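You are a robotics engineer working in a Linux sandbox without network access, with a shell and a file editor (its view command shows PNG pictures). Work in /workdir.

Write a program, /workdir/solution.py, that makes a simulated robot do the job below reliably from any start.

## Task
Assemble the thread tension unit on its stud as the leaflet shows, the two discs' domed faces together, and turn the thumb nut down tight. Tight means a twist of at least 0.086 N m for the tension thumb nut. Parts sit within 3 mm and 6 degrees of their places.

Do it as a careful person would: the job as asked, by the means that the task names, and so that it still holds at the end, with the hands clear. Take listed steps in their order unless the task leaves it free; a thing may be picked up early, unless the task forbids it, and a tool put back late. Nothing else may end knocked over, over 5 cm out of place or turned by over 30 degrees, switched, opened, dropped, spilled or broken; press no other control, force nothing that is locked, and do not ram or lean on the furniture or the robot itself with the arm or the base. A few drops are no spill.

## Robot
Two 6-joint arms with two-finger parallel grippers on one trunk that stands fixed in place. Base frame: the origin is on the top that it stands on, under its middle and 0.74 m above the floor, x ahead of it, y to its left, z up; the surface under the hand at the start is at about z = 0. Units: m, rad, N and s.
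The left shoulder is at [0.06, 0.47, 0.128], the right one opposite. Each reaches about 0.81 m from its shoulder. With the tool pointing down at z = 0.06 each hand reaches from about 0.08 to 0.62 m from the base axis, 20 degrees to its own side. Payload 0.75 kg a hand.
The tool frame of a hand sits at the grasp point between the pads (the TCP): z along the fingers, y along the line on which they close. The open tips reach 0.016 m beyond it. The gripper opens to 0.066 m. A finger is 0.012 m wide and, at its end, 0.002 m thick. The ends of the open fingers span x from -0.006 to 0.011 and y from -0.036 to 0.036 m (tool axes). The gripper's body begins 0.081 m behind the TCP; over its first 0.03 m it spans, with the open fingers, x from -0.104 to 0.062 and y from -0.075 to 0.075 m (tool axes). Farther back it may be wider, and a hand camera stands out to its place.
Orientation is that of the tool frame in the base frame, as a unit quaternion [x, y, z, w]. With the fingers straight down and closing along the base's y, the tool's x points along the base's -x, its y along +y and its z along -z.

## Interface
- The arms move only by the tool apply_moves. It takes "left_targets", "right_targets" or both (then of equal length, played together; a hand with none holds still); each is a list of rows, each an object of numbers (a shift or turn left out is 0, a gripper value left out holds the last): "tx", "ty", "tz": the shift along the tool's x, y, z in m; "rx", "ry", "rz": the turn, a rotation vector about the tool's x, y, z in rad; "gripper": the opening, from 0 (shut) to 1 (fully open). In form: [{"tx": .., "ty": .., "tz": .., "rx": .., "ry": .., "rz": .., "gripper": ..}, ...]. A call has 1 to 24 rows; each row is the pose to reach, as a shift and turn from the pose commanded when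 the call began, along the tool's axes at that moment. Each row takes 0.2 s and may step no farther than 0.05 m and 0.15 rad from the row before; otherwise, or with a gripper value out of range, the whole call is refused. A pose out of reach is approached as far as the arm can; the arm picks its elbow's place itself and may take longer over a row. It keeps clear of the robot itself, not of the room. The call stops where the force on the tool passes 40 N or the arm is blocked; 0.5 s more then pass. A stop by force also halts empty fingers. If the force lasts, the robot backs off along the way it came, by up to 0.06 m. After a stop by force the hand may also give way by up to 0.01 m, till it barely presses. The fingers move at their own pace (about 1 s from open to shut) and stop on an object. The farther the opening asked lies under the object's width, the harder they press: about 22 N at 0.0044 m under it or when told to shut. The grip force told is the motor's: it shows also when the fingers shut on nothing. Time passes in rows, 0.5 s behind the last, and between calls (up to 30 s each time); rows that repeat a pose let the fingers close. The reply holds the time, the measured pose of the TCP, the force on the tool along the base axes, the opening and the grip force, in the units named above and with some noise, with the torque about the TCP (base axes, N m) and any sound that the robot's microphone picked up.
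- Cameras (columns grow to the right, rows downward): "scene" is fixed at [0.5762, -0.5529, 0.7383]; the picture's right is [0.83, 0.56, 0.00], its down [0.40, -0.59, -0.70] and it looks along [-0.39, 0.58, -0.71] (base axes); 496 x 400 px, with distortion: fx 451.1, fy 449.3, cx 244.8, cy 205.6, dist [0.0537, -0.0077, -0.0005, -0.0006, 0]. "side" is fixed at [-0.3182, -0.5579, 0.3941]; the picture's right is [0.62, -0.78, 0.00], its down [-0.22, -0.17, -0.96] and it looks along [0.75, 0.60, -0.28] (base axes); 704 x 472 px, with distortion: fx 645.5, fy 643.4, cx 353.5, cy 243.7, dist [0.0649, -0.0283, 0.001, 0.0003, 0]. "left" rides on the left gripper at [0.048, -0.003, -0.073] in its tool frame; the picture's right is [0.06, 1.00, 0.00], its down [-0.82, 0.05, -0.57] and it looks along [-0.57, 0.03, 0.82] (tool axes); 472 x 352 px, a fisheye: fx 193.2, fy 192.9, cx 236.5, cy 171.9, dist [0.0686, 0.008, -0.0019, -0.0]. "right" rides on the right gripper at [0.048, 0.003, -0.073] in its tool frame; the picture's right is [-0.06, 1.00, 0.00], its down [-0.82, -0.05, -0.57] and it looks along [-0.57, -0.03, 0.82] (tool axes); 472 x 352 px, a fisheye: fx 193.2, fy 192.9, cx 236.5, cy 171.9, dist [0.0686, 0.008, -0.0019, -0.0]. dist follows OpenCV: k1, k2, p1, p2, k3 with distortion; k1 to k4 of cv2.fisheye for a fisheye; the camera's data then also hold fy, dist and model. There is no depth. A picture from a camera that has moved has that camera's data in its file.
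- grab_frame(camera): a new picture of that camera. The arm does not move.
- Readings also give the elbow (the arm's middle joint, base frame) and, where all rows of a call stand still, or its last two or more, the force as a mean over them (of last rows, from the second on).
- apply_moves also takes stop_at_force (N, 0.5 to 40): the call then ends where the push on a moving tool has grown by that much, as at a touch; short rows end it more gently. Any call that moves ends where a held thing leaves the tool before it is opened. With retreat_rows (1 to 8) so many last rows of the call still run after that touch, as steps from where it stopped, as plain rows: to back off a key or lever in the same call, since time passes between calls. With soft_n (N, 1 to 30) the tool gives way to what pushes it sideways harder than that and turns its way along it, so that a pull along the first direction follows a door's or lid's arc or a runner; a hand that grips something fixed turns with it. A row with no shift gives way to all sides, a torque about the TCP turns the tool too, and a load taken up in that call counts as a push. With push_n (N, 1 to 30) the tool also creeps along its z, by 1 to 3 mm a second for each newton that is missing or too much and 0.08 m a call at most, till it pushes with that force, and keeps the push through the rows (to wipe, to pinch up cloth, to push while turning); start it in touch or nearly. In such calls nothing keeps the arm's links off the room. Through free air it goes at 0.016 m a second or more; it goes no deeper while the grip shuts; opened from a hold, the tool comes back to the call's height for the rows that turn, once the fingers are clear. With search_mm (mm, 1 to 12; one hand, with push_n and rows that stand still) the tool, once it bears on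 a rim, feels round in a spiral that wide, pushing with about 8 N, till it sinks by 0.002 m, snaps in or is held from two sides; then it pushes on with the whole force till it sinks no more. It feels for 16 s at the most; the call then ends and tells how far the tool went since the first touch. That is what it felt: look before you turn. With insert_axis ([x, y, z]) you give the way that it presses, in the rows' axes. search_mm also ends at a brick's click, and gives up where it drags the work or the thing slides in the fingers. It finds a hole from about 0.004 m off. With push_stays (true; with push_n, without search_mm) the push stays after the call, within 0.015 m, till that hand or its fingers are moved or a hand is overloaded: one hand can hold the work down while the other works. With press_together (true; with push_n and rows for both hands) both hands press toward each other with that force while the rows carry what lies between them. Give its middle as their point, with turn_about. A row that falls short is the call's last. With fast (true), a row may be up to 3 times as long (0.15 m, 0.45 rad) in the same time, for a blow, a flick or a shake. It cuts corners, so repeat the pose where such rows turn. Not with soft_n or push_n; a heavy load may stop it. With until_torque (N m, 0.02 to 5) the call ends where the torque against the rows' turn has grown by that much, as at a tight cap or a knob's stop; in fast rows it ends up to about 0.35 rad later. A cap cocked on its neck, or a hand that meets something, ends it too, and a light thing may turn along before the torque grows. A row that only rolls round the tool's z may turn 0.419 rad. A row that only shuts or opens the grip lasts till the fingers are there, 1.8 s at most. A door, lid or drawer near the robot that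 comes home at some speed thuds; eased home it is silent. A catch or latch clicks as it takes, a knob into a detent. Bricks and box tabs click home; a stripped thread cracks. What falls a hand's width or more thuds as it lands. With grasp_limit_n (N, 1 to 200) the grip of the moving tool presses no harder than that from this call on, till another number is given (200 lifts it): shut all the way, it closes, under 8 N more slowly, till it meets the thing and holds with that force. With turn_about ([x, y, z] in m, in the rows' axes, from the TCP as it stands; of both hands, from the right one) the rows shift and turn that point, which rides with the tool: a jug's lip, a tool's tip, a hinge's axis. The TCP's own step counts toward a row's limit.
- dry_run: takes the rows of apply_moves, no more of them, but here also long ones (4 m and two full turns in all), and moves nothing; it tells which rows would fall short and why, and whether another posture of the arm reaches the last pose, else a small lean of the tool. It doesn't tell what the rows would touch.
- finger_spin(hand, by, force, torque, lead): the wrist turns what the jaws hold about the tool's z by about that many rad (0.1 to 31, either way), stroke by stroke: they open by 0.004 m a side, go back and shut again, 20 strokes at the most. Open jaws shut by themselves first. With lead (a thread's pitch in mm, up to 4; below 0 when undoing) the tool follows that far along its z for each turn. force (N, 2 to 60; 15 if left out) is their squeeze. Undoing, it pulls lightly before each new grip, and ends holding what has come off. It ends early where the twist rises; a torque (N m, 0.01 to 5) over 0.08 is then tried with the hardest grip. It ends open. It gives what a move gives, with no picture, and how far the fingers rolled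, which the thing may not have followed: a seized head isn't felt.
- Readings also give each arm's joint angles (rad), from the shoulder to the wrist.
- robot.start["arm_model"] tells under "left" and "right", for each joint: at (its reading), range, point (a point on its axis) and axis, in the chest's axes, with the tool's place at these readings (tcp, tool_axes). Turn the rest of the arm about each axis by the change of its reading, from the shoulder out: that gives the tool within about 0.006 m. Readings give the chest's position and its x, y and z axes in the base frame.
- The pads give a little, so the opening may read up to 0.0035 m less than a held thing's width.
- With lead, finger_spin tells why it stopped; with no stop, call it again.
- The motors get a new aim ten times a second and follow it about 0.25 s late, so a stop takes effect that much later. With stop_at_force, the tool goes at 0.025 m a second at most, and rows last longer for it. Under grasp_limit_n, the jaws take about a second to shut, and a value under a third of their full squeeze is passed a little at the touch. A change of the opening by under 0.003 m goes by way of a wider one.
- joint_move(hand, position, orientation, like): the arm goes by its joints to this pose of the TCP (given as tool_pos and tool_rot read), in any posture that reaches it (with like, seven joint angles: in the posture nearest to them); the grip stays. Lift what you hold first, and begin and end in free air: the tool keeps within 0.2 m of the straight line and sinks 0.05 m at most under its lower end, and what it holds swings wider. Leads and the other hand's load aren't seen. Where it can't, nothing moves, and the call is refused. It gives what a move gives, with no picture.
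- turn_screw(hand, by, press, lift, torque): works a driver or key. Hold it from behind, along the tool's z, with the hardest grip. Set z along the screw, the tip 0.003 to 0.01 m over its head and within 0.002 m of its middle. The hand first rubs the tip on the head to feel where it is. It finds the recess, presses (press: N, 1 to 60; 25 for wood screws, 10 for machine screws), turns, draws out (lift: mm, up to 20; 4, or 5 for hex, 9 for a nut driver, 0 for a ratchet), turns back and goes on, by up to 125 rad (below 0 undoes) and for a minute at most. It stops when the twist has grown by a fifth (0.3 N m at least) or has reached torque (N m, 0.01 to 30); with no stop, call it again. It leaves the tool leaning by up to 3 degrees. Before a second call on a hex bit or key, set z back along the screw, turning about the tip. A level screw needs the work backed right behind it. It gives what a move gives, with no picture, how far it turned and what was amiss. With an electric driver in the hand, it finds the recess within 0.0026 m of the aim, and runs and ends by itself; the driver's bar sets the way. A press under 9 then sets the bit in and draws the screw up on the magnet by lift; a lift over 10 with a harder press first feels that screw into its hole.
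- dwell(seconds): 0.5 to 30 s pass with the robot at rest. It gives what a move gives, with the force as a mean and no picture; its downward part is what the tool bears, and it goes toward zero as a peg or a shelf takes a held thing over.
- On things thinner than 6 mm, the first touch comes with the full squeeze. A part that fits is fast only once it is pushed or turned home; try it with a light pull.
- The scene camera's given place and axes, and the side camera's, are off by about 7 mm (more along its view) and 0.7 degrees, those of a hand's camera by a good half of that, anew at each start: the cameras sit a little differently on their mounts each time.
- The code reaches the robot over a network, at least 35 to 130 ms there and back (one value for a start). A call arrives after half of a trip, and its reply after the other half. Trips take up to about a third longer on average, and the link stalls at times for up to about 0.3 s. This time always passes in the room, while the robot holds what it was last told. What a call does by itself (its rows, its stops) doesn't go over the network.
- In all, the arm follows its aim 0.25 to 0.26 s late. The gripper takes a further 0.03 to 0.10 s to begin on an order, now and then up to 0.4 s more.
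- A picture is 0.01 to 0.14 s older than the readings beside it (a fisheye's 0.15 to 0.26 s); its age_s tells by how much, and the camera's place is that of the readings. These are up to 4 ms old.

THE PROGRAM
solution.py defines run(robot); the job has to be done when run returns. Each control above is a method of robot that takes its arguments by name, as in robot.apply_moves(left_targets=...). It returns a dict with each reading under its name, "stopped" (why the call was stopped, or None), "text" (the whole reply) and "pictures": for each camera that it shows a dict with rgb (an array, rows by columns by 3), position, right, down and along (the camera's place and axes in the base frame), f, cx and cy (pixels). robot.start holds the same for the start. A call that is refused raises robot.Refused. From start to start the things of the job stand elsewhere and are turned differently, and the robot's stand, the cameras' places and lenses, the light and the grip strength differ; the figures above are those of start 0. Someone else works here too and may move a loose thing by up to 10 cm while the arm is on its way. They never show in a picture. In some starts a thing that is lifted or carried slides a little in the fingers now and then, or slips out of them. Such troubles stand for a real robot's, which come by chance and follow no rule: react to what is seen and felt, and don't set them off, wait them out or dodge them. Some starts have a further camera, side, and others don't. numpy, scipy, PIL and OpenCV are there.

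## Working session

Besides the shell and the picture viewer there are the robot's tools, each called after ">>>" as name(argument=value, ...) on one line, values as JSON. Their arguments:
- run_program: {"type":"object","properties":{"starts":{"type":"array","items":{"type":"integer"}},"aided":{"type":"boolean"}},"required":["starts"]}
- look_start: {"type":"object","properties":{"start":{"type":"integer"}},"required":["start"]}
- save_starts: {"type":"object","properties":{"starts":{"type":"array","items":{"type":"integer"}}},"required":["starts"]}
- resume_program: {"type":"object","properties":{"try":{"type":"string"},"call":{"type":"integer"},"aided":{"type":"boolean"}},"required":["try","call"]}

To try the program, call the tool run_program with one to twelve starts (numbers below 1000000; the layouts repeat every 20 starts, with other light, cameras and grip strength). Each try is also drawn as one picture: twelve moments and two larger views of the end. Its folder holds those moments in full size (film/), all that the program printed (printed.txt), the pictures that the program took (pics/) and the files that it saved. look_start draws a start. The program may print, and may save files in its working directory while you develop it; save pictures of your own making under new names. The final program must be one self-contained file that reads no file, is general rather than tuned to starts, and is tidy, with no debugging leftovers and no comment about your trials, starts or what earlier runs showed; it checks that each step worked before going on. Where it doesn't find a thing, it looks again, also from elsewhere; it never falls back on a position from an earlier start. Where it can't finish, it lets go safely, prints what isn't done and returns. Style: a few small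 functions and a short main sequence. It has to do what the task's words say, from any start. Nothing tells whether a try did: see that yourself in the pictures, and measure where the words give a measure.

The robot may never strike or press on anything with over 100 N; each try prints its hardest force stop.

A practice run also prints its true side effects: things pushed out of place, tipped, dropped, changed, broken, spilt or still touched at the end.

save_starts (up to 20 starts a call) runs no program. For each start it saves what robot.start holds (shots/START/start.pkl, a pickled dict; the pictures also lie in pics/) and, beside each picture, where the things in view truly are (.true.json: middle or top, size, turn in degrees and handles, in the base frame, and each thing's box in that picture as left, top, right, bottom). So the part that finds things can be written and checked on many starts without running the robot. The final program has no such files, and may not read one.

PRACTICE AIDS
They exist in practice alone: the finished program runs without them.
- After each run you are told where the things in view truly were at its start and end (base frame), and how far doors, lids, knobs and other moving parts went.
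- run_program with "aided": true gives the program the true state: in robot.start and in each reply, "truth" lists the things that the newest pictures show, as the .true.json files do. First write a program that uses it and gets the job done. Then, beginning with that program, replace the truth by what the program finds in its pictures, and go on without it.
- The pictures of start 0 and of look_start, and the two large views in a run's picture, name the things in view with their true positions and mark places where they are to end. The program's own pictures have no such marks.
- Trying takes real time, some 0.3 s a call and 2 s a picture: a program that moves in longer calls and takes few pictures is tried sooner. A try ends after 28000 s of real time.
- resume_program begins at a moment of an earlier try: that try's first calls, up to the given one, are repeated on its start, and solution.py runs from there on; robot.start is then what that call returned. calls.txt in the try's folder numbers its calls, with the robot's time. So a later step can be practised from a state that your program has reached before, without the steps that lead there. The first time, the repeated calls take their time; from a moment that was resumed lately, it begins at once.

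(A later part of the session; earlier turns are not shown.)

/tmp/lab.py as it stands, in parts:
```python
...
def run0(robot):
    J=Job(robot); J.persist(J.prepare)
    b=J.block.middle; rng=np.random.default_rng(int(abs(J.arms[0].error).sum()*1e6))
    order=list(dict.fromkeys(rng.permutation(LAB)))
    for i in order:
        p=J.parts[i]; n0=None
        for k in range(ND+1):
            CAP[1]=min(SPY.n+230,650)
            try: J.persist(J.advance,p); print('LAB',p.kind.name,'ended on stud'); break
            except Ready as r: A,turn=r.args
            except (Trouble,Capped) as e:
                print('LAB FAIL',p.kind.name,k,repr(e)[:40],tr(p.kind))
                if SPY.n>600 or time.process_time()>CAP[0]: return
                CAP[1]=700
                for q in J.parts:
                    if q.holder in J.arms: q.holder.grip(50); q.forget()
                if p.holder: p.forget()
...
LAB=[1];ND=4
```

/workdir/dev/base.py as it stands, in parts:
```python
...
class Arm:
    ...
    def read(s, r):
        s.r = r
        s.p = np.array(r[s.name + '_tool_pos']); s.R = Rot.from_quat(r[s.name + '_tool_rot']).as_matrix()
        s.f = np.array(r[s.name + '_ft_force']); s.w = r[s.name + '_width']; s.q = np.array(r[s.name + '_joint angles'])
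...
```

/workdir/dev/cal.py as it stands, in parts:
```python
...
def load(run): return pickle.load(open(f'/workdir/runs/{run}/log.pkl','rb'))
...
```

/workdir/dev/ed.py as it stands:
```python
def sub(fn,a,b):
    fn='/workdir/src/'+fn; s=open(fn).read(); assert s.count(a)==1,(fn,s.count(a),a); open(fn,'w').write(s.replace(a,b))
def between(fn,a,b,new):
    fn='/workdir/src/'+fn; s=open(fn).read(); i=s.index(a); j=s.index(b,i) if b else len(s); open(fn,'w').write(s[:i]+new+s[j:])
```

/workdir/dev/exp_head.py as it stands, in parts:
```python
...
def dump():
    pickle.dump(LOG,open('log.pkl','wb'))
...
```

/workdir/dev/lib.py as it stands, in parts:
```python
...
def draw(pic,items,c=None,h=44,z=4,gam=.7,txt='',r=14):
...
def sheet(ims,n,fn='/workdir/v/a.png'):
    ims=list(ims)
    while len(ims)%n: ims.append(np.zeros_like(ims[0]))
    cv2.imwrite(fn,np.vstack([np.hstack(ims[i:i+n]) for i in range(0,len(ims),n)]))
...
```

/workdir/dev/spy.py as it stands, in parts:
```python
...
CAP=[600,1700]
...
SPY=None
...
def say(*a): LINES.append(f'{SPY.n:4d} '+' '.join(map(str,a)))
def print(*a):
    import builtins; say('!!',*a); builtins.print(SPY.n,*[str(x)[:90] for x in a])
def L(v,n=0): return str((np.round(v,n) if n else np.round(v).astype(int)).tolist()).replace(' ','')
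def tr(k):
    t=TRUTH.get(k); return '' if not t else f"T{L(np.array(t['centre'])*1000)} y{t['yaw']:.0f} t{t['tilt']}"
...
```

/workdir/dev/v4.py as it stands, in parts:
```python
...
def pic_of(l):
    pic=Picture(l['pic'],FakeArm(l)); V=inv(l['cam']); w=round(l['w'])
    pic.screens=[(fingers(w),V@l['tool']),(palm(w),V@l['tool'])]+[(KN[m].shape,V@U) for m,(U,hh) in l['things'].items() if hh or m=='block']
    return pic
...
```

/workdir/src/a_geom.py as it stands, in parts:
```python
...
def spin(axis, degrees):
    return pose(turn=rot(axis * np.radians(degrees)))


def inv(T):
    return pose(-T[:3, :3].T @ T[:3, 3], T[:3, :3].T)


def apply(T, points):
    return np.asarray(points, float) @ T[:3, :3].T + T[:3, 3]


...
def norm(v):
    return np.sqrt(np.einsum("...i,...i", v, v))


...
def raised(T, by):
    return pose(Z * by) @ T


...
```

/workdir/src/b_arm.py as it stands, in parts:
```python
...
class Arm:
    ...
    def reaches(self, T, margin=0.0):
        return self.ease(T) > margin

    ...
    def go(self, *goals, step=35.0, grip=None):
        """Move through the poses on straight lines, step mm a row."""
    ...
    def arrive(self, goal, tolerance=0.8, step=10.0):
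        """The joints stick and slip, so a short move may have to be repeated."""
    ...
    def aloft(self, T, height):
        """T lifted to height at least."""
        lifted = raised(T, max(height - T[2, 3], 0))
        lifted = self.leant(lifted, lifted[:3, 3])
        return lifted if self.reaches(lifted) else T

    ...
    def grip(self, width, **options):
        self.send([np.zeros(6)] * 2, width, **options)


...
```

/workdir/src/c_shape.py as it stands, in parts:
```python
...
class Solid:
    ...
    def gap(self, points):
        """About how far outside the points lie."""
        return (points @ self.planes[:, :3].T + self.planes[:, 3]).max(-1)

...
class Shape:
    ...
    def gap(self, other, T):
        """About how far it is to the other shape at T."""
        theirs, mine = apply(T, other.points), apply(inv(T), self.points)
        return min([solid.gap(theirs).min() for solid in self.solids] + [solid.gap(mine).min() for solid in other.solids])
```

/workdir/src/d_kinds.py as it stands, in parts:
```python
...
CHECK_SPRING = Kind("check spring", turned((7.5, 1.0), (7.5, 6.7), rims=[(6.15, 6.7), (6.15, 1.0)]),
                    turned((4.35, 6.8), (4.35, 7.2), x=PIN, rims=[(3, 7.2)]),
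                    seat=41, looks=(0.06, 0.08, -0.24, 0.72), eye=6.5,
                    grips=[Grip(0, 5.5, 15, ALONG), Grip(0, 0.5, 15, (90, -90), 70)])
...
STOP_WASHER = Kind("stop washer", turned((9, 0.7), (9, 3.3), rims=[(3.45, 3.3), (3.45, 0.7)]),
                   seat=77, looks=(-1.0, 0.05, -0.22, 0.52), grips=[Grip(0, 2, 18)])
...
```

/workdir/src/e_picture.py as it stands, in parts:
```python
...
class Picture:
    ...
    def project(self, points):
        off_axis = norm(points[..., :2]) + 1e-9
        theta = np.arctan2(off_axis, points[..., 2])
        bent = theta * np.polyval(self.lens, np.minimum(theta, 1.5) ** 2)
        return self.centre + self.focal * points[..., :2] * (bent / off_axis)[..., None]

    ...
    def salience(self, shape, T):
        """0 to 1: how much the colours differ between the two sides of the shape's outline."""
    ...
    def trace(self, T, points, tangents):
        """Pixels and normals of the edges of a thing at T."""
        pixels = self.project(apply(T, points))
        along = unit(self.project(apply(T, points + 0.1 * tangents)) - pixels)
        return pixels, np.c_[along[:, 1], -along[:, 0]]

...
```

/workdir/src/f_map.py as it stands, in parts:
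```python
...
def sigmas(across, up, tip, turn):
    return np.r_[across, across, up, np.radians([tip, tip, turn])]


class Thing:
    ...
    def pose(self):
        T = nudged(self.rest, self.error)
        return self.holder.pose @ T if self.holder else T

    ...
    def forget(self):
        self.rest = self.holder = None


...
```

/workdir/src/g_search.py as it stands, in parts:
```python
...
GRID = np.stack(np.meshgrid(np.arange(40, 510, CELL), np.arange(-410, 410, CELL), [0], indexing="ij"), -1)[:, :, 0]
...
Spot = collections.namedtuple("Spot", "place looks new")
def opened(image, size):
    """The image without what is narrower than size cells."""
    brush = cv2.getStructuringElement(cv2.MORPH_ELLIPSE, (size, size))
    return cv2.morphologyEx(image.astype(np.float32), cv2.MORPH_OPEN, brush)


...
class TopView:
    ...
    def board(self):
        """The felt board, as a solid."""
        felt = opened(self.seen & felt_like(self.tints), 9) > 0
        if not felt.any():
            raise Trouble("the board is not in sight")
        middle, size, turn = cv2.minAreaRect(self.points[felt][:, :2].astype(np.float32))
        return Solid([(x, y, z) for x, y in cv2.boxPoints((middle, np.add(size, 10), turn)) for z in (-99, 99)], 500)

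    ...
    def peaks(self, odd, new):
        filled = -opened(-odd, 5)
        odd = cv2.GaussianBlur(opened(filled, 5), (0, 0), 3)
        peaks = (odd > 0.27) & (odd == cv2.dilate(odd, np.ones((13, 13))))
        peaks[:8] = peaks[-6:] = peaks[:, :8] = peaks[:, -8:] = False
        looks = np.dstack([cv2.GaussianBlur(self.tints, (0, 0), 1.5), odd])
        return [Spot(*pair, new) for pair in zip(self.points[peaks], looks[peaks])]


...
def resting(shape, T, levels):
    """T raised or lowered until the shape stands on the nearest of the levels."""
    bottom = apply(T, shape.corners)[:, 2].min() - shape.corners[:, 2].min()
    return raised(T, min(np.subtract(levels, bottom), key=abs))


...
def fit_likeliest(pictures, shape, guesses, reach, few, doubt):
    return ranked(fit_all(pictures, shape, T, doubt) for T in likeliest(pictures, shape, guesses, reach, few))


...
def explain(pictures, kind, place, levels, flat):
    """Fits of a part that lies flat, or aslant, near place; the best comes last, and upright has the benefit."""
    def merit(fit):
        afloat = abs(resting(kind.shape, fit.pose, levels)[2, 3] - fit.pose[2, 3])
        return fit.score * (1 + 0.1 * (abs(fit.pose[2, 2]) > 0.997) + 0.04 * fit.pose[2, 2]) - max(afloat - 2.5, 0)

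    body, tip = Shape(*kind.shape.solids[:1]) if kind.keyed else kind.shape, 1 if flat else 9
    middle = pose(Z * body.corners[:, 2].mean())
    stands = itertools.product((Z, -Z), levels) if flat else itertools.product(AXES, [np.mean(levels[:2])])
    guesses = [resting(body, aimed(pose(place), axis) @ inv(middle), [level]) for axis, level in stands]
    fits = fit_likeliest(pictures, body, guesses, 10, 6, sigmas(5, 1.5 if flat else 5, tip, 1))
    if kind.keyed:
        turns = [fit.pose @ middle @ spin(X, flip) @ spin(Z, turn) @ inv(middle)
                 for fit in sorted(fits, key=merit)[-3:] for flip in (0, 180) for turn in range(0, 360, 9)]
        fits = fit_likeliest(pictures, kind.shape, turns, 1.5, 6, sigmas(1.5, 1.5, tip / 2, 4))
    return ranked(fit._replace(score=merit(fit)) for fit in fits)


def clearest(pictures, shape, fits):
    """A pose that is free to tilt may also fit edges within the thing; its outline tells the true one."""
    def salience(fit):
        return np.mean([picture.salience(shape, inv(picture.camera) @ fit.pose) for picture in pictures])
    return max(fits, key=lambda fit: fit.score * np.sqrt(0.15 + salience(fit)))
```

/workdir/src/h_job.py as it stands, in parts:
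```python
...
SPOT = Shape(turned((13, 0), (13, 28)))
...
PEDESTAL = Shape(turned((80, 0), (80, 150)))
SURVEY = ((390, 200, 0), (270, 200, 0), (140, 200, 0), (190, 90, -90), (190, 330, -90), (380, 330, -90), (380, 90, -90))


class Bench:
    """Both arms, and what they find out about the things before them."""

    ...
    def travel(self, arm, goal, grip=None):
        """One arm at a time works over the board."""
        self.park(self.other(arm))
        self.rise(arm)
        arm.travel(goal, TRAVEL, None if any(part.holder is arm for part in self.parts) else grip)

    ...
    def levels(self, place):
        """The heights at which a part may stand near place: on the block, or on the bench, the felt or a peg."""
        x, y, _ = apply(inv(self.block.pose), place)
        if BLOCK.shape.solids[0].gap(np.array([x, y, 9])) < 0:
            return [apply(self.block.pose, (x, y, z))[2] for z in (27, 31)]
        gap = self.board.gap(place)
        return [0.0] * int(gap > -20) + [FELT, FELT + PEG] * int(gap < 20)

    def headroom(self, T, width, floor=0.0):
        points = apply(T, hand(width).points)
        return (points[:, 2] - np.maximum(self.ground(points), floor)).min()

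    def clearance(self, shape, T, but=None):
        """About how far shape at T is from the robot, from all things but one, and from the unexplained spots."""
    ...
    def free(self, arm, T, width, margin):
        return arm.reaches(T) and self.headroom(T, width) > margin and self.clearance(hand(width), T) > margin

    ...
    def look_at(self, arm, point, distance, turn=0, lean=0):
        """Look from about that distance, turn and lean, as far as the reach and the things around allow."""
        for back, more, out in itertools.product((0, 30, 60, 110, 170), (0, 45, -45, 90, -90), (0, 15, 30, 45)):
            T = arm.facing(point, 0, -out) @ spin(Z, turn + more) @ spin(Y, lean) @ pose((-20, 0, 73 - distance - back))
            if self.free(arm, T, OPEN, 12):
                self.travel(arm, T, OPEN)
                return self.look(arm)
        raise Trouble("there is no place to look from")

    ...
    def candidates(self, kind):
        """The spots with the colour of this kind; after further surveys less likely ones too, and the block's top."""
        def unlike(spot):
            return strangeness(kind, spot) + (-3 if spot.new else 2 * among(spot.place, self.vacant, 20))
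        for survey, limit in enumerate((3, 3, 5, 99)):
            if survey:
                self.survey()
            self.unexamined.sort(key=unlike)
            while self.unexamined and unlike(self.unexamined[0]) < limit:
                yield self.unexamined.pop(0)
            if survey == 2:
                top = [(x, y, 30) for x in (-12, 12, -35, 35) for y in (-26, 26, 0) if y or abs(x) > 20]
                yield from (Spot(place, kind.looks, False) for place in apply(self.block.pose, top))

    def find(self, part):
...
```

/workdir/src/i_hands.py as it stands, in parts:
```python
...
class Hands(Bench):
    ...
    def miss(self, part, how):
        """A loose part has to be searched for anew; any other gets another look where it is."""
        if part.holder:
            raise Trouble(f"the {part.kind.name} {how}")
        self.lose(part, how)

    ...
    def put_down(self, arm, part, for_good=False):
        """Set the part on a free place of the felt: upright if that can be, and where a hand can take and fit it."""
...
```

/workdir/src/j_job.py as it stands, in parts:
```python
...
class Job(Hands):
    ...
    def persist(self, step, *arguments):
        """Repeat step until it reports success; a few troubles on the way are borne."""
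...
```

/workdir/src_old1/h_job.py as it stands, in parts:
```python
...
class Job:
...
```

```bash
cd /workdir && cat dev/ex3.py | head -40; sed -n 1,30p dev/v4.py; grep -c . runs/031*/trace.txt; grep -h -E "LAB.*check spring" runs/0{26,27,29,30,31}*/trace.txt | cut -c1-130 | awk '{print}' | tail -32
```

```text
exec(open('/workdir/dev/v4.py').read().split("if __name__")[0])
import re
for d in sorted(sum((glob.glob('/workdir/runs/'+a+'*') for a in sys.argv[1:]),[])):
    try: T=open(d+'/trace.txt').read()
    except: continue
    hits=re.findall(r'#(\d+) exam \[(-?\d+),(-?\d+)\] (\w+ \w+) .*? T\[(.*?)\] y-?\d+ t(\d+) \| \S+ +\S* *-?\d+ (0\.\d+)',T)
    log=pickle.load(open(d+'/log.pkl','rb'))
    for i,x,y,name,c,t,sh in hits:
        if float(sh)>0.67 and int(t)%180==0: continue
        i=int(i); P=[pic_of(l) for l in log[i-2:i+1]]; z=int(c.split(',')[2]); lv=[39,43] if z>38 else [0.] if z<12 else [12,21]
        F=[explain(P,KN[name],np.array([float(x),float(y),15]),lv,fl) for fl in (True,False)]
        f=clearest(P,KN[name].shape,F[0][-1:]+F[1])
        print(d[14:].replace('start',''),i,name[:7],'true',t,*[f'| {f.score:.0f} {f.share:.2f} t{tilt(f.pose):.0f}' for f in (F[0][-1],f)],flush=True)
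exec(open('/workdir/dev/lib.py').read())
KN={k.name:k for k in [BLOCK]+PARTS}
class FakeArm:
    def __init__(s,l): s.reading=l['reading']; s.cam=l['cam']
    def camera_at(s,r): return s.cam
def pic_of(l):
    pic=Picture(l['pic'],FakeArm(l)); V=inv(l['cam']); w=round(l['w'])
    pic.screens=[(fingers(w),V@l['tool']),(palm(w),V@l['tool'])]+[(KN[m].shape,V@U) for m,(U,hh) in l['things'].items() if hh or m=='block']
    return pic
def shot_of(i,l,h=70,z=2.5,c=None,only=None,over=True):
    pic=pic_of(l); V=inv(l['cam'])
    items=[(KN[n].shape,V@T) for n,(T,hd) in l['things'].items() if (only is None or n in only) and norm((V@T)[:3,3])<400]
    if c is None: c=pic.project(apply(V@l['tool'],[8,0,18]))
    elif c=='stud': c=pic.project(apply(V@l['things']['block'][0],[5,0,60]))
    elif isinstance(c,str): c=pic.project(apply(V@l['things'][c][0],KN[c].middle))
    return draw(pic,items if over else [],c=np.array(c,float),h=h,z=z,txt=f"{i} {l['tag']}",r=11)
if __name__=='__main__':
    # run, indices, halfsize, [x], [centre kind], out
    log=pickle.load(open(f'/workdir/runs/{sys.argv[1]}/log.pkl','rb')); sel=[]
    for a in sys.argv[2].split(','):
        b=list(map(int,a.split('-'))); sel+=range(b[0],b[-1]+1)
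    h=float(sys.argv[3]); mode=sys.argv[4] if len(sys.argv)>4 else 'o'; c=sys.argv[5] if len(sys.argv)>5 and sys.argv[5]!='-' else None
    ims=[shot_of(i,log[i],h,160/h,over=m=='o',c=c) for m in mode for i in sel]
    sheet(ims,min(5,len(sel)),'/workdir/v/'+(sys.argv[6] if len(sys.argv)>6 else 'a')+'.png')
runs/031_start311/trace.txt:75
runs/031_start327/trace.txt:42
 605 !! LAB FAIL check spring 1 Capped() T[367,36,19] y-53 t90
 361 !! LAB FAIL check spring 1 Capped() T[256,170,16] y154 t180
 145 LAB ok check spring 58 calls T[264,183,42] y59 t5
 419 !! LAB FAIL check spring 2 Capped() T[295,112,16] y8 t180
 138 LAB ok check spring 54 calls T[298,154,39] y30 t1
 197 LAB ok check spring 56 calls T[296,132,39] y30 t2
 330 LAB ok check spring 130 calls T[323,167,39] y31 t0
 385 !! LAB FAIL check spring 4 Capped() T[259,141,16] y-131 t180
 266 !! LAB FAIL check spring 1 Capped() T[287,-138,16] y116 t0
 137 LAB ok check spring 53 calls T[241,118,39] y73 t1
 255 !! LAB FAIL check spring 2 Capped() T[233,103,16] y157 t0
 134 LAB ok check spring 51 calls T[312,184,41] y82 t0
 273 !! LAB FAIL check spring 2 Capped() T[293,230,16] y102 t0
 206 LAB ok check spring 102 calls T[284,5,36] y2 t0
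 295 LAB ok check spring 84 calls T[286,-4,222] y94 t97
 396 LAB ok check spring 97 calls T[284,6,36] y1 t1
 513 !! LAB FAIL check spring 4 Capped() T[244,-54,19] y-132 t90
 229 LAB ok check spring 140 calls T[316,8,38] y42 t1
 389 !! LAB FAIL check spring 2 Capped() T[412,-74,19] y-19 t90
```

```bash
cd /workdir && cat dev/exp_head.py | head -40; cat dev/lib.py | head -30; grep -l -E "FAIL check spring.*t90" runs/0*/trace.txt
```

```text
import pickle,time
np.set_printoptions(precision=2, suppress=True, linewidth=170)
NAMES={'tension stud block':BLOCK,'spring barrel':BARREL,'check spring':CHECK_SPRING,'thread guard':GUARD,'release washer':RELEASE_WASHER,'stop washer':STOP_WASHER,'beehive spring':BEEHIVE,'numbered dial':DIAL,'tension thumb nut':NUT}
def truekind(t):
    if t['name']=='tension disc': return UPPER_DISC if t['tilt']>90 else LOWER_DISC
    return NAMES.get(t['name'])
def truepose(t):
    n=t['name']; T=pose(np.array(t['centre'])*1000)@spin(Z,t['yaw'])
    if t['tilt']>170 and n!='tension disc': T=T@spin(X,180)
    off={'check spring':-9.5,'thread guard':-7.5}.get(n,0)
    return T@pose((off,0,-t['size'][2]*500))
def errs(A): return np.r_[np.degrees(A.error[:6]),A.error[6:9],np.degrees(A.error[9:12])]
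LOG=[]
def dump():
    pickle.dump(LOG,open('log.pkl','wb'))
def record(job,arm,reply,tag,shares=None):
    LOG.append(dict(tag=tag,arm=arm.name,pic=reply['pictures'][arm.name],reading=arm.reading.copy(),w=arm.width,truth=reply.get('truth'),error=arm.error.copy(),cam=arm.camera,tool=arm.pose,shares=shares,
      things={t.kind.name:(t.pose,getattr(t.holder,'name',None) or (t.holder and 'block')) for t in job.map.things if t.known}))
def d6(d): return np.r_[d[:3],np.degrees(d[3:])]
import glob,pickle,time,json,sys
for f in sorted(glob.glob('/workdir/src/[a-y]*.py')): exec(compile(open(f).read(),f,'exec'))
np.set_printoptions(precision=2, suppress=True, linewidth=170)
def draw(pic,items,c=None,h=44,z=4,gam=.7,txt='',r=14):
    "items: (shape,T,screens)"
    tr=[]
    for it in items:
        P,Tn=pic.edges(*it)
        if len(P): uv,n=pic.trace(it[1],P,Tn); tr.append((uv,*pic.seek(uv,n,1.5)))
    if c is None: c=pic.project(items[0][1][:3,3]+items[0][1][:3,:3]@items[0][0].corners.mean(0))
    M=np.array([[1/z,0,c[0]-h],[0,1/z,c[1]-h]])
    im=cv2.warpAffine(((pic.rgb[...,::-1]/255)**gam*255).astype(np.uint8),M,(int(2*h*z),int(2*h*z)),flags=cv2.INTER_CUBIC|cv2.WARP_INVERSE_MAP)
    for uv,d,w in tr:
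        for u,dd,ww in zip(uv,d,w):
            cv2.circle(im,tuple(int(round(a*16)) for a in (u-c+h)*z),r,(0,255,255) if abs(dd)<.6 and ww>.3 else (0,0,255),-1,cv2.LINE_AA,4)
    if txt: cv2.putText(im,txt,(3,13),0,.45,(0,0,0),3); cv2.putText(im,txt,(3,13),0,.45,(255,255,255),1)
    return im
def sheet(ims,n,fn='/workdir/v/a.png'):
    ims=list(ims)
    while len(ims)%n: ims.append(np.zeros_like(ims[0]))
    cv2.imwrite(fn,np.vstack([np.hstack(ims[i:i+n]) for i in range(0,len(ims),n)]))
class FakeRobot:
    def __init__(s,start): s.start=start
def shot(n): return pickle.load(open(f'/workdir/shots/{n}/start.pkl','rb'))
NAMES={'tension stud block':BLOCK,'spring barrel':BARREL,'check spring':CHECK_SPRING,'thread guard':GUARD,'release washer':RELEASE_WASHER,'stop washer':STOP_WASHER,'beehive spring':BEEHIVE,'numbered dial':DIAL,'tension thumb nut':NUT}
def truekind(t):
    if t['name']=='tension disc': return UPPER_DISC if t['tilt']>90 else LOWER_DISC
    return NAMES.get(t['name'])
def truepose(t):
    n=t['name']; T=pose(np.array(t['centre'])*1000)@spin(Z,t['yaw'])
runs/029_start300/trace.txt
runs/031_start311/trace.txt
runs/031_start327/trace.txt
```

```bash
cd /workdir && cat > dev/ex5.py <<'E'
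exec(open('/workdir/dev/v4.py').read().split("if __name__")[0])
import re
CASES=[]
for d in ('029_start300','031_start311','031_start327'):
    log=pickle.load(open(f'/workdir/runs/{d}/log.pkl','rb')); T=open(f'/workdir/runs/{d}/trace.txt').read()
    for i,x,y in re.findall(r'#(\d+) exam \[(-?\d+),(-?\d+)\]',T):
        i=int(i); t=[t for l in log[i-2:i+1] for t in l['truth'] or [] if t['name']=='check spring']
        if t and norm(np.array(t[-1]['centre'][:2])*1000-[int(x),int(y)])<25 and 30<t[-1]['tilt']<150:
            CASES.append((d,i,np.array([float(x),float(y),15]),t[-1],log[i-2:i+1]))
pickle.dump(CASES,open('/workdir/dev/side.pkl','wb'))
for c in CASES: print(c[0],c[1],c[2],np.array(c[3]['centre'])*1000,c[3]['yaw'],c[3]['tilt'])
ims=[]
for c in CASES:
    for l in c[4]:
        p=pic_of(l); ims.append(draw(p,[],c=p.project(apply(inv(l['cam']),np.array(c[3]['centre'])*1000)),h=36,z=2.9,txt=str(c[1])))
sheet(ims,6)
E
python3 dev/ex5.py; for r in 029_start300 031_start311 031_start327; do echo $r; tac runs/$r/trace.txt | sed -n '/FAIL check spring.*t90/,/DROPPED/p' | tac | cut -c1-120 | grep -E "survey|DROP|check" | head -12; done
```

```text
031_start327 49 [284.  98.  15.] [276. 105.  19.] 155.0 90
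031_start327 72 [284.  98.  15.] [276. 105.  19.] 155.0 90
031_start327 98 [402. -70.  15.] [412. -74.  19.] -19.0 90
031_start327 127 [402. -70.  15.] [412. -74.  19.] -19.0 90
029_start300
 552   DROPPED check spring at [367,20,170]
 552 == check spring cpu 430 real 1876
 554 !! Trying again: the check spring has slipped out of the fingers.
 585 survey: 13 spots; block [344,-21,12] y45 t0 T[342,-21,64] y45 t0 cpu 433
 595   #198 exam [284,280] | check/ -4 0.39; check -6 0.34;
 605   #201 exam [266,204] | check -3 0.37; check/ -4 0.36;
 605 !! LAB FAIL check spring 1 Capped() T[367,36,19] y-53 t90
031_start311
 402   DROPPED check spring at [290,-20,190]
 402 == check spring cpu 213 real 932
 404 !! Trying again: the check spring has slipped out of the fingers.
 435 survey: 15 spots; block [209,-222,12] y7 t0 T[208,-216,64] y8 t0 cpu 216
 462   #145 exam [278,272] | check -3 0.37; stop  -6 0.33;
 503   #157 exam [190,-282] | relea/ 0 0.45; check -2 0.38;
 513   #160 exam [194,-168] | stop / 8 0.71; check/ 3 0.47;
 513 !! LAB FAIL check spring 4 Capped() T[244,-54,19] y-132 t90
031_start327
 234   DROPPED check spring at [350,-40,190]
 234 == check spring cpu 185 real 629
 236 !! Trying again: the check spring has slipped out of the fingers.
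 267 survey: 15 spots; block [211,-67,12] y-166 t0 T[213,-67,64] y-165 t0 cpu 189
 276   #98 exam [402,-70] | stop / 12 0.59; check/ 6 0.49;
 286   #101 exam [262,-224] | stop / -2 0.37; check/ -9 0.31;
 318   #110 exam [190,-10] | relea/ 6 0.55; check 2 0.16;
 349 survey: 16 spots; block [211,-67,12] y-165 t0 T[213,-67,64] y-165 t0 cpu 292
 358   #127 exam [402,-70] | stop / 10 0.55; check/ 7 0.53;
 368   #130 exam [190,-128] | check/ 5 0.53; check 2 0.48;
 389   #136 exam [268,204] | check/ -4 0.36; relea -6 0.35;
 389 !! LAB FAIL check spring 2 Capped() T[412,-74,19] y-19 t90
```

View /workdir/v/a.png

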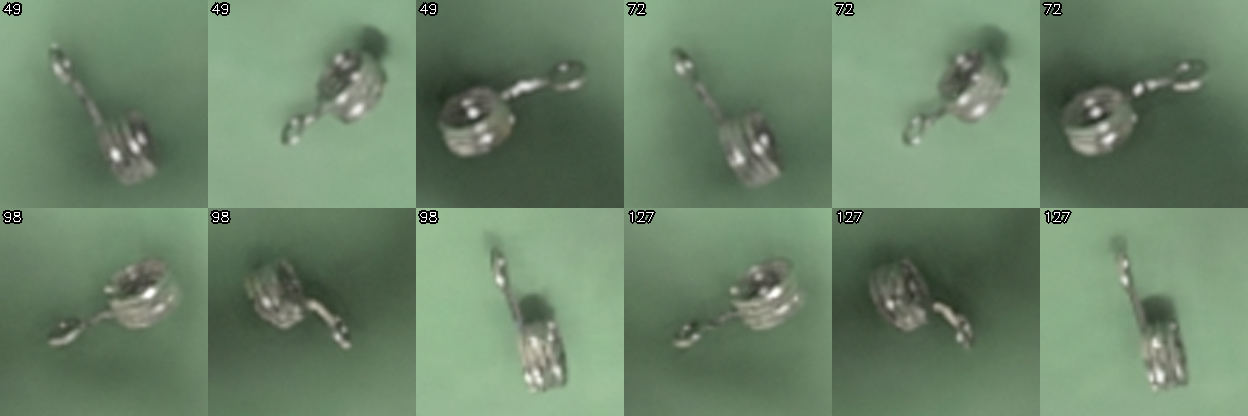

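```bash
cd /workdir && cat > dev/ex6.py <<'E'
exec(open('/workdir/dev/v4.py').read().split("if __name__")[0])
CASES=pickle.load(open('/workdir/dev/side.pkl','rb')); k=CHECK_SPRING; ims=[]
for d,i,place,t,logs in CASES:
    P=[pic_of(l) for l in logs]; t0=time.process_time()
    G=[resting(k.shape,pose(place)@spin(Z,u)@spin(Y,8)@spin(X,s)@pose(-4*Z),[12]) for u in range(0,360,10) for s in (90,-90)]
    F=fit_likeliest(P,k.shape,G,8,6,sigmas(3,3,3,3))
    sal=lambda f:np.mean([p.salience(k.shape,inv(p.camera)@f.pose) for p in P])
    f=clearest(P,k.shape,F)
    print(i,t['yaw'],*[f'| {g.score:.0f} {g.share:.2f} s{sal(g):.2f} y{np.degrees(np.arctan2(g.pose[1,0],g.pose[0,0])):.0f} {g.pose[2,1]:.1f}' for g in F[::-1][:4]],round(time.process_time()-t0,1))
    for kk in (STOP_WASHER,k):
        g=clearest(P,kk.shape,explain(P,kk,place,[12,21],False)); print('    ',kk.name,f'{g.score:.0f} {g.share:.2f}',np.mean([p.salience(kk.shape,inv(p.camera)@g.pose) for p in P]).round(2))
    for p in P: ims.append(draw(p,[(k.shape,inv(p.camera)@f.pose)],h=36,z=2.9,txt=str(i),r=11))
sheet(ims,6)
E
python3 dev/ex6.py
```

```text
49 155.0 | 17 0.60 s0.08 y153 -1.0 | 13 0.55 s0.07 y157 -1.0 | 9 0.52 s0.06 y170 1.0 | 7 0.48 s0.06 y152 1.0 1.6
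     stop washer 8 0.51 0.09
     check spring 4 0.47 0.06
72 155.0 | 17 0.61 s0.11 y154 -1.0 | 16 0.59 s0.09 y156 -1.0 | 10 0.53 s0.09 y155 1.0 | 7 0.50 s0.08 y169 1.0 1.5
     stop washer 5 0.46 0.01
     check spring 14 0.57 0.08
98 -19.0 | 14 0.60 s0.05 y-20 -1.0 | 13 0.59 s0.04 y-13 -1.0 | 7 0.49 s0.01 y-24 -1.0 | 5 0.46 s0.05 y-4 1.0 1.5
     stop washer 6 0.54 0.07
     check spring 6 0.49 0.02
127 -19.0 | 16 0.65 s0.05 y-19 -1.0 | 16 0.62 s0.03 y-15 -1.0 | 8 0.53 s0.02 y159 1.0 | 8 0.51 s0.04 y-8 1.0 1.6
     stop washer 7 0.52 0.06
     check spring 9 0.55 0.01
```

View /workdir/v/a.png

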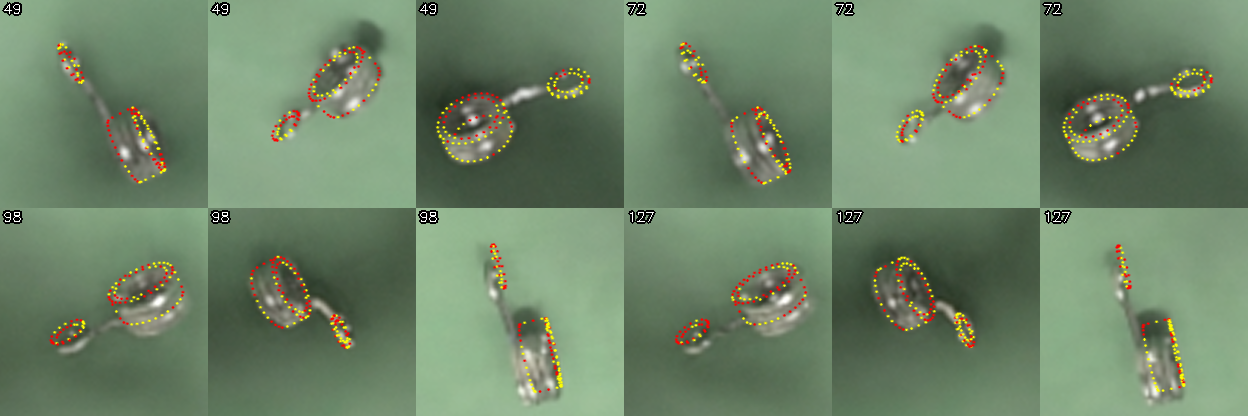

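```bash
cd /workdir && python3 - <<'E'
exec(open('/workdir/dev/ed.py').read())
sub('g_search.py','''1.5, 6, sigmas(1.5, 1.5, tip / 2, 4))
''','''1.5, 6, sigmas(1.5, 1.5, tip / 2, 4))
    if kind.keyed and not flat:
        on_edge = [resting(kind.shape, pose(place) @ spin(Z, turn) @ spin(Y, 8) @ spin(X, side) @ inv(middle), [level])
                   for turn in range(0, 360, 10) for side in (90, -90) for level in levels[:-1] or levels]
        fits += fit_likeliest(pictures, kind.shape, on_edge, 8, 5, sigmas(3, 3, 3, 3))
''')
E
cat dev/tv5.py; cat dev/tv2.py | head -30
```

```text
exec(open('/workdir/dev/lib.py').read())
T=pickle.load(open('/workdir/dev/tops2.pkl','rb'))
def peaks(odd,thr):
    odd = cv2.GaussianBlur(opened(-opened(-odd,5),5), (0, 0), 3)
    p = (odd > thr) & (odd == cv2.dilate(odd, np.ones((13, 13))))
    p[:8] = p[-6:] = p[:, :8] = p[:, -8:] = False
    return GRID[p],odd[p]
for key,(tints,odd,seen,truth) in T.items():
    if not key[1]: first=odd; t0=truth; continue
    moved={k:np.array(t['centre'])*1000 for k,t in truth.items() if k in t0 and norm(np.subtract(t['centre'],t0[k]['centre']))>.01}
    P,V=peaks(np.clip(odd-cv2.dilate(first,np.ones((5,5))),0,1),.2); ok=(np.abs(P[:,1])<375)&(P[:,0]<500)&(norm(P)>70); P,V=P[ok],V[ok]
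    o=[];used=set()
    for k,c in moved.items():
        d=norm((P-c)[:,:2]) if len(P) else np.array([99]); j=d.argmin()
        o.append(f'{k[:5]}:{d[j]:.0f}/{V[j]:.2f}' if d[j]<20 else f'{k[:5]}:MISS z{c[2]:.0f}'); d[j]<20 and used.add(j)
    print(key[0][9:],key[1],*o,'false',*[f'{P[j,0]:.0f},{P[j,1]:.0f}:{V[j]:.2f}' for j in range(len(P)) if j not in used])
exec(open('/workdir/dev/v4.py').read().split("if __name__")[0])
out={}
for d in sorted(glob.glob('/workdir/runs/0[23][90]_*')):
    try: log=pickle.load(open(d+'/log.pkl','rb')); start=pickle.load(open(d+'/start.pkl','rb'))
    except Exception as e: continue
    idx=[i for i,l in enumerate(log) if l['tag'].startswith(('survey','overview'))]
    for k in range(0,min(len(idx)-13,14*5),14):
        ii=idx[k:k+14]; later=[i for i in range(ii[-1]+1,len(log)) if 'calibrate' not in log[i]['tag'] and 'find_block' not in log[i]['tag']]
        if not later: continue
        arms={n:Arm(FakeRobot(start),n) for n in ('left','right')}
        for n,a in arms.items(): a.error=[l for l in log[:later[0]+1] if l['arm']==n][-1]['error'].copy(); a.error[12:]=0
        P=[]; truth={}
        for i in ii:
            l=log[i]; a=arms[l['arm']]; a.reading=l['reading']; p=Picture(l['pic'],a); V=inv(p.camera); w=round(l['w'])
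            B=log[later[0]]['things'].get('block')
            p.screens=[(fingers(w),V@a.pose),(palm(w),V@a.pose)]+[(KN[m].shape,V@U) for m,(U,hh) in l['things'].items() if hh]+([(BLOCK.shape,V@B[0])] if B else [])
            P.append(p)
            for t in l['truth'] or []:
                if truekind(t): truth[truekind(t).name]=t
        v=TopView(P,FELT+3)
        out[d.split('/')[-1],k//14]=(v.tints.astype(np.float32),v.odd.astype(np.float32),v.seen,truth)
pickle.dump(out,open('/workdir/dev/tops2.pkl','wb')); print(list(out))
```

```bash
cd /workdir && sed -i "s#0\[23\]\[90\]_\*#0[23][901]_*#" dev/tv2.py && python3 dev/tv2.py >/dev/null && cat > dev/tv6.py <<'E'
exec(open('/workdir/dev/lib.py').read())
T=pickle.load(open('/workdir/dev/tops2.pkl','rb')); ims=[]
def peaks(odd,thr,size,blur):
    odd = cv2.GaussianBlur(opened(-opened(-odd,5),size), (0, 0), blur)
    p = (odd > thr) & (odd == cv2.dilate(odd, np.ones((13, 13))))
    p[:8] = p[-6:] = p[:, :8] = p[:, -8:] = False
    return GRID[p],odd[p]
for par in ((.27,5,3),(.2,5,3),(.27,3,3),(.2,3,3),(.15,3,3),(.3,3,2),(.27,1,3)):
  hit=false=n=0; miss=[]
  for key,(tints,odd,seen,truth) in T.items():
    if not key[1]: first=odd; t0=truth; continue
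    n+=1
    moved={k:np.array(t['centre'])*1000 for k,t in truth.items() if k in t0 and norm(np.subtract(t['centre'],t0[k]['centre']))>.01}
    D=np.clip(odd-cv2.dilate(first,np.ones((5,5))),0,1)
    P,V=peaks(D,*par); ok=(np.abs(P[:,1])<375)&(P[:,0]<500)&(norm(P)>70); P,V=P[ok],V[ok]; used=set()
    for k,c in moved.items():
        d=norm((P-c)[:,:2]) if len(P) else np.array([99]); j=d.argmin()
        if d[j]<20: hit+=1; used.add(j)
        elif c[2]<60:
            miss.append(f'{key[0][1:3]}/{key[0][9:]}.{key[1]}:{k[:5]}z{c[2]:.0f}')
            if par==(.27,5,3) and len(ims)<12:
                i,j=int((c[0]-40)/2),int((c[1]+410)/2); sl=np.s_[max(i-25,0):i+25,j-25:j+25]
                rgb=np.exp(np.dstack([tints[...,0]+tints[...,2],tints[...,0],tints[...,0]+tints[...,1]]))*120
                im=np.vstack([cv2.resize(x[sl].clip(0,255).astype(np.uint8),(104,104),interpolation=cv2.INTER_NEAREST) for x in (rgb,np.dstack([odd*255]*3),np.dstack([D*255]*3))])
                cv2.putText(im,miss[-1][3:],(1,10),0,.33,(0,255,255),1); ims.append(im)
    false+=len(P)-len(used)
  print(par,'surveys',n,'hit',hit,'false',false,'miss',len(miss),*(miss if par in((.27,5,3),(.2,3,3)) else []))
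sheet(ims,12)
E
python3 dev/tv6.py
```

```text
(0.27, 5, 3) surveys 39 hit 40 false 22 miss 5 29/300.1:numbez47 29/304.2:beehiz48 29/304.3:sprinz50 29/307.2:threaz47 31/311.4:checkz19
(0.2, 5, 3) surveys 39 hit 41 false 33 miss 4
(0.27, 3, 3) surveys 39 hit 41 false 44 miss 4
(0.2, 3, 3) surveys 39 hit 41 false 65 miss 4 29/300.1:numbez47 29/304.2:beehiz48 29/304.3:sprinz50 29/307.2:threaz47
(0.15, 3, 3) surveys 39 hit 41 false 71 miss 4
(0.3, 3, 2) surveys 39 hit 41 false 69 miss 4
(0.27, 1, 3) surveys 39 hit 41 false 54 miss 4
```

View /workdir/v/a.png

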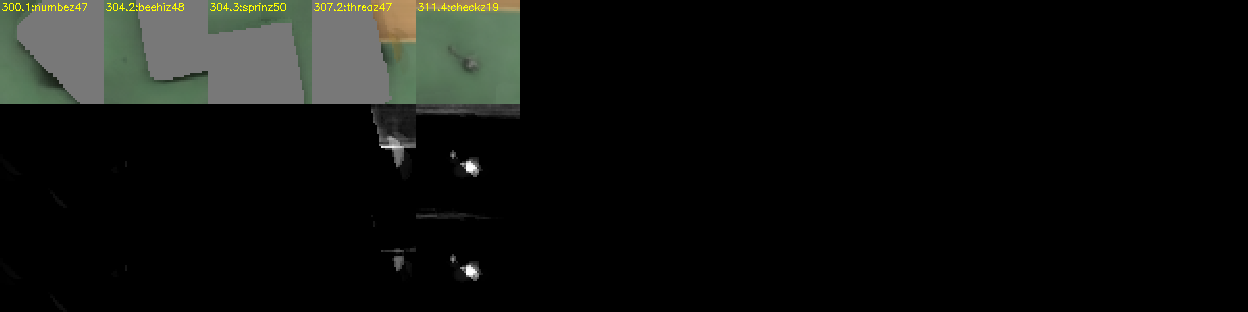

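```bash
cd /workdir && python3 - <<'E'
exec(open('/workdir/dev/ed.py').read())
sub('g_search.py','peaks = (odd > 0.27) &','peaks = (odd > (0.2 if new else 0.27)) &')
sub('h_job.py','''                top = [(x, y, 30) for x in (-12, 12, -35, 35) for y in (-26, 26, 0) if y or abs(x) > 20]
                yield from (Spot(place, kind.looks, False) for place in apply(self.block.pose, top))
''','''                yield from (Spot(place, kind.looks, False) for place in apply(self.block.pose, NOOKS))
''')
sub('h_job.py','''(380, 90, -90))
''','''(380, 90, -90))
NOOKS = [                   # on the block and close beside it, where the top view shows nothing
    *((x, y, 30) for x in (-12, 12, -35, 35) for y in (-26, 26, 0) if y or abs(x) > 20),
    *itertools.product((-36, -12, 12, 36), (-50, 50), [3]), *itertools.product((-60, 60), range(-48, 49, 24), [3])]
''')
sub('h_job.py',"after further surveys less likely ones too, and the block's top.","after further surveys less likely ones too, and the nooks.")
E
cat > dev/lab3.py <<'E'

# practice only: leave parts in awkward places, and see whether they are taken up again
CAP[:]=[800,1100]
class Ready(BaseException): pass
def fit(J,A,p,turn): raise Ready(A,turn)
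Job.fit=fit
def run0(robot):
    J=Job(robot); J.persist(J.prepare)
    b=J.block.middle; rng=np.random.default_rng(int(abs(J.arms[0].error).sum()*1e6))
    for i,how in LAB[int(b[0]>SPLIT)]:
        p=J.parts[i]; n0=None
        for k in range(2):
            try: J.persist(J.advance,p); print('LAB',p.kind.name,'ended on stud'); break
            except Ready as r: A,turn=r.args
            except (Trouble,Capped) as e:
                print('LAB FAIL',p.kind.name,k,repr(e)[:40],tr(p.kind))
                if isinstance(e,Capped): return
                for q in J.parts:
                    if q.holder in J.arms: q.holder.grip(50); q.forget()
                if p.holder: p.forget()
                break
            if n0: say('LAB ok',p.kind.name,SPY.n-n0,'calls',tr(p.kind)); J.put_down(A,p,True); break
            held=inv(A.pose)@p.pose; sh=p.kind.shape; opts=[]
            if how=='nook':
                for x,y in ((0,39.8+p.kind.radius),(0,-39.8-p.kind.radius),(49.7+p.kind.radius,10),(-49.7-p.kind.radius,10)):
                    for u in range(0,360,10):
                        T=pose(apply(J.block.pose,(x,y,3)))@spin(Z,u)@inv(held)
                        if J.free(A,T,p.grip.width+3,0): opts.append((rng.uniform(),T))
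            else:
                for q in GRID[::12,::12].reshape(-1,3):
                    if J.board.gap(q)<-30 and 230<q[0]<400 and abs(q[1])<250 and J.clearance(SPOT,pose(q+12*Z))>50:
                        for u in range(0,360,30):
                            for s in (90,-90):
                                T=pose(q+Z*62)@spin(Z,u)@spin(Y,12)@spin(X,s*0.8)@inv(held)
                                T=raised(T,max(0,8-J.headroom(T,30)))
                                if A.reaches(T,.1) and J.free(A,T,30,5): opts.append((T[2,3]+rng.uniform(0,5),T))
                        if len(opts)>6: break
            if not opts: say('  no place'); J.put_down(A,p,True); break
            T=min(opts,key=lambda o:o[0])[1]
            try: J.travel(A,A.aloft(raised(T,50),0)); A.arrive(T,1.5,4); A.grip(p.grip.width+4); A.go(A.aloft(raised(A.pose,60),0),step=5)
            except Trouble: pass
            p.forget(); J.unexamined=[]; say('  DROPPED',p.kind.name,how,'at',L(T[:3,3])); n0=SPY.n
E
(cat dev/lab3.py; echo "SPLIT=300;LAB=[[(1,'side'),(2,'side'),(1,'side'),(6,'nook')],[(6,'nook'),(1,'side'),(2,'side'),(8,'nook')]]") > /tmp/lab.py; dev/mk.sh /tmp/lab.py; cat dev/lt.sh
```

```text
#!/bin/bash
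for d in /workdir/runs/$1*; do echo "=== ${d##*/}"; grep -v "miss \|^ *[0-9]* ==\|slipped\|thud\|held thing left" $d/trace.txt | sed -E 's/ +/ /g; s/survey: ([0-9]+) spots.* cpu/SV \1 cpu/; s/\[[-0-9.,]+\] (sw)/\1/; s/Trying again: //; s/LAB ok .* ([0-9]+) calls.*/OK \1/' | grep -v "${2:-zzzz}" | cut -c1-125 | head -${3:-60}; done
```

>>> run_program(starts=[320,330], aided=true)

```text
start 320: the program crashed; ended at 687 s after 263 calls; force stops 0; side effects: tn dial is still touched; picture: runs/033_start320/film.png
truly, at the start (base frame, m): tension stud block middle [0.342, -0.021, 0.064], turned 45.0 degrees; spring barrel middle [0.359, 0.31, 0.021], turned -114.0 degrees; check spring middle [0.274, 0.205, 0.025], turned 0.0 degrees; thread guard middle [0.288, 0.117, 0.019], turned 15.0 degrees; tension disc middle [0.355, 0.14, 0.023], turned -90.0 degrees; tension disc middle [0.355, 0.22, 0.023], turned -90.0 degrees; release washer middle [0.265, -0.145, 0.023], turned -90.0 degrees; beehive spring middle [0.376, -0.243, 0.019], turned -127.0 degrees; stop washer middle [0.265, -0.3, 0.023], turned -90.0 degrees; numbered dial middle [0.355, -0.16, 0.018], turned -90.0 degrees; tension thumb nut middle [0.315, -0.209, 0.019], turned 16.0 degrees; tension unit board middle [0.35, -0.01, 0.014], turned -90.0 degrees; tension unit leaflet middle [0.615, 0.02, 0.133], turned -92.0 degrees; blue shorts middle [0.296, -0.545, 0.031]; grey mending basket middle [0.31, -0.544, 0.03], turned -90.0 degrees
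truly, at the end (base frame, m): tension stud block middle [0.342, -0.021, 0.064], turned 45.0 degrees; spring barrel middle [0.359, 0.31, 0.021], turned -114.0 degrees; check spring middle [0.404, -0.089, 0.016], turned 57.0 degrees; thread guard middle [0.402, 0.076, 0.019], turned 59.0 degrees; tension disc middle [0.355, 0.14, 0.023], turned -90.0 degrees; tension disc middle [0.355, 0.22, 0.023], turned -90.0 degrees; release washer middle [0.265, -0.145, 0.023], turned -90.0 degrees; beehive spring middle [0.256, 0.022, 0.019], turned -128.0 degrees; stop washer middle [0.265, -0.3, 0.023], turned -90.0 degrees; numbered dial middle [0.354, -0.161, 0.041], turned -90.0 degrees; tension thumb nut middle [0.315, -0.209, 0.019], turned 16.0 degrees; tension unit board middle [0.35, -0.01, 0.014], turned -90.0 degrees; red t-shirt middle [0.315, 0.525, 0.036]; cream mending basket middle [0.31, 0.524, 0.03], turned -90.0 degrees; tension unit leaflet middle [0.615, 0.02, 0.133], turned -92.0 degrees; folded red t-shirt middle [0.065, 0.7, 0.031], turned -89.0 degrees
Traceback (most recent call last):
  File "solution.py", line 1799, in run
    try: run0(SPY)
         ~~~~^^^^^
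  File "solution.py", line 1839, in run0
    if not opts: say('  no place'); J.put_down(A,p,True); break
                                    ~~~~~~~~~~^^^^^^^^^^
  File "solution.py", line 1702, in g
    r=f(self,*a,**k)
  File "solution.py", line 1403, in put_down
    raise Trouble(f"there is no place to set the {part.kind.name} down")
<run_path>.Trouble: there is no place to set the numbered dial down

start 330: the program ran to its end; ended at 1727 s after 418 calls; force stops 0; side effects: none; picture: runs/033_start330/film.png
truly, at the start (base frame, m): tension stud block middle [0.24, 0.044, 0.064], turned -131.0 degrees; spring barrel middle [0.368, -0.066, 0.021], turned -89.0 degrees; check spring middle [0.274, 0.205, 0.025], turned 0.0 degrees; thread guard middle [0.339, 0.285, 0.019], turned -140.0 degrees; tension disc middle [0.355, 0.14, 0.023], turned -90.0 degrees; tension disc middle [0.355, 0.22, 0.023], turned -90.0 degrees; release washer middle [0.265, -0.145, 0.023], turned -90.0 degrees; beehive spring middle [0.197, -0.231, 0.019], turned -134.0 degrees; stop washer middle [0.265, -0.3, 0.023], turned -90.0 degrees; numbered dial middle [0.355, -0.16, 0.018], turned -90.0 degrees; tension thumb nut middle [0.184, -0.166, 0.009], turned 81.0 degrees; tension unit board middle [0.35, -0.01, 0.014], turned -90.0 degrees; tension unit leaflet middle [0.605, -0.01, 0.133], turned -90.0 degrees; red t-shirt middle [0.315, 0.525, 0.036]
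truly, at the end (base frame, m): tension stud block middle [0.24, 0.044, 0.064], turned -131.0 degrees; spring barrel middle [0.368, -0.066, 0.021], turned -89.0 degrees; check spring middle [0.44, 0.021, 0.019], turned -8.0 degrees; thread guard middle [0.339, 0.285, 0.019], turned -140.0 degrees; tension disc middle [0.355, 0.14, 0.023], turned -90.0 degrees; tension disc middle [0.355, 0.22, 0.023], turned -90.0 degrees; release washer middle [0.265, -0.145, 0.023], turned -90.0 degrees; beehive spring middle [0.197, -0.231, 0.019], turned -134.0 degrees; stop washer middle [0.265, -0.3, 0.023], turned -90.0 degrees; numbered dial middle [0.355, -0.16, 0.018], turned -90.0 degrees; tension thumb nut middle [0.184, -0.166, 0.009], turned 80.0 degrees; tension unit board middle [0.35, -0.01, 0.014], turned -90.0 degrees; blue shorts middle [0.296, -0.545, 0.031]; grey mending basket middle [0.31, -0.544, 0.03], turned -90.0 degrees; tension unit leaflet middle [0.605, -0.01, 0.133], turned -90.0 degrees; folded blue shorts middle [0.07, -0.722, 0.023], turned -90.0 degrees
418 LAB FAIL check spring 1 Capped() T[440,21,19] y-8 t90
```

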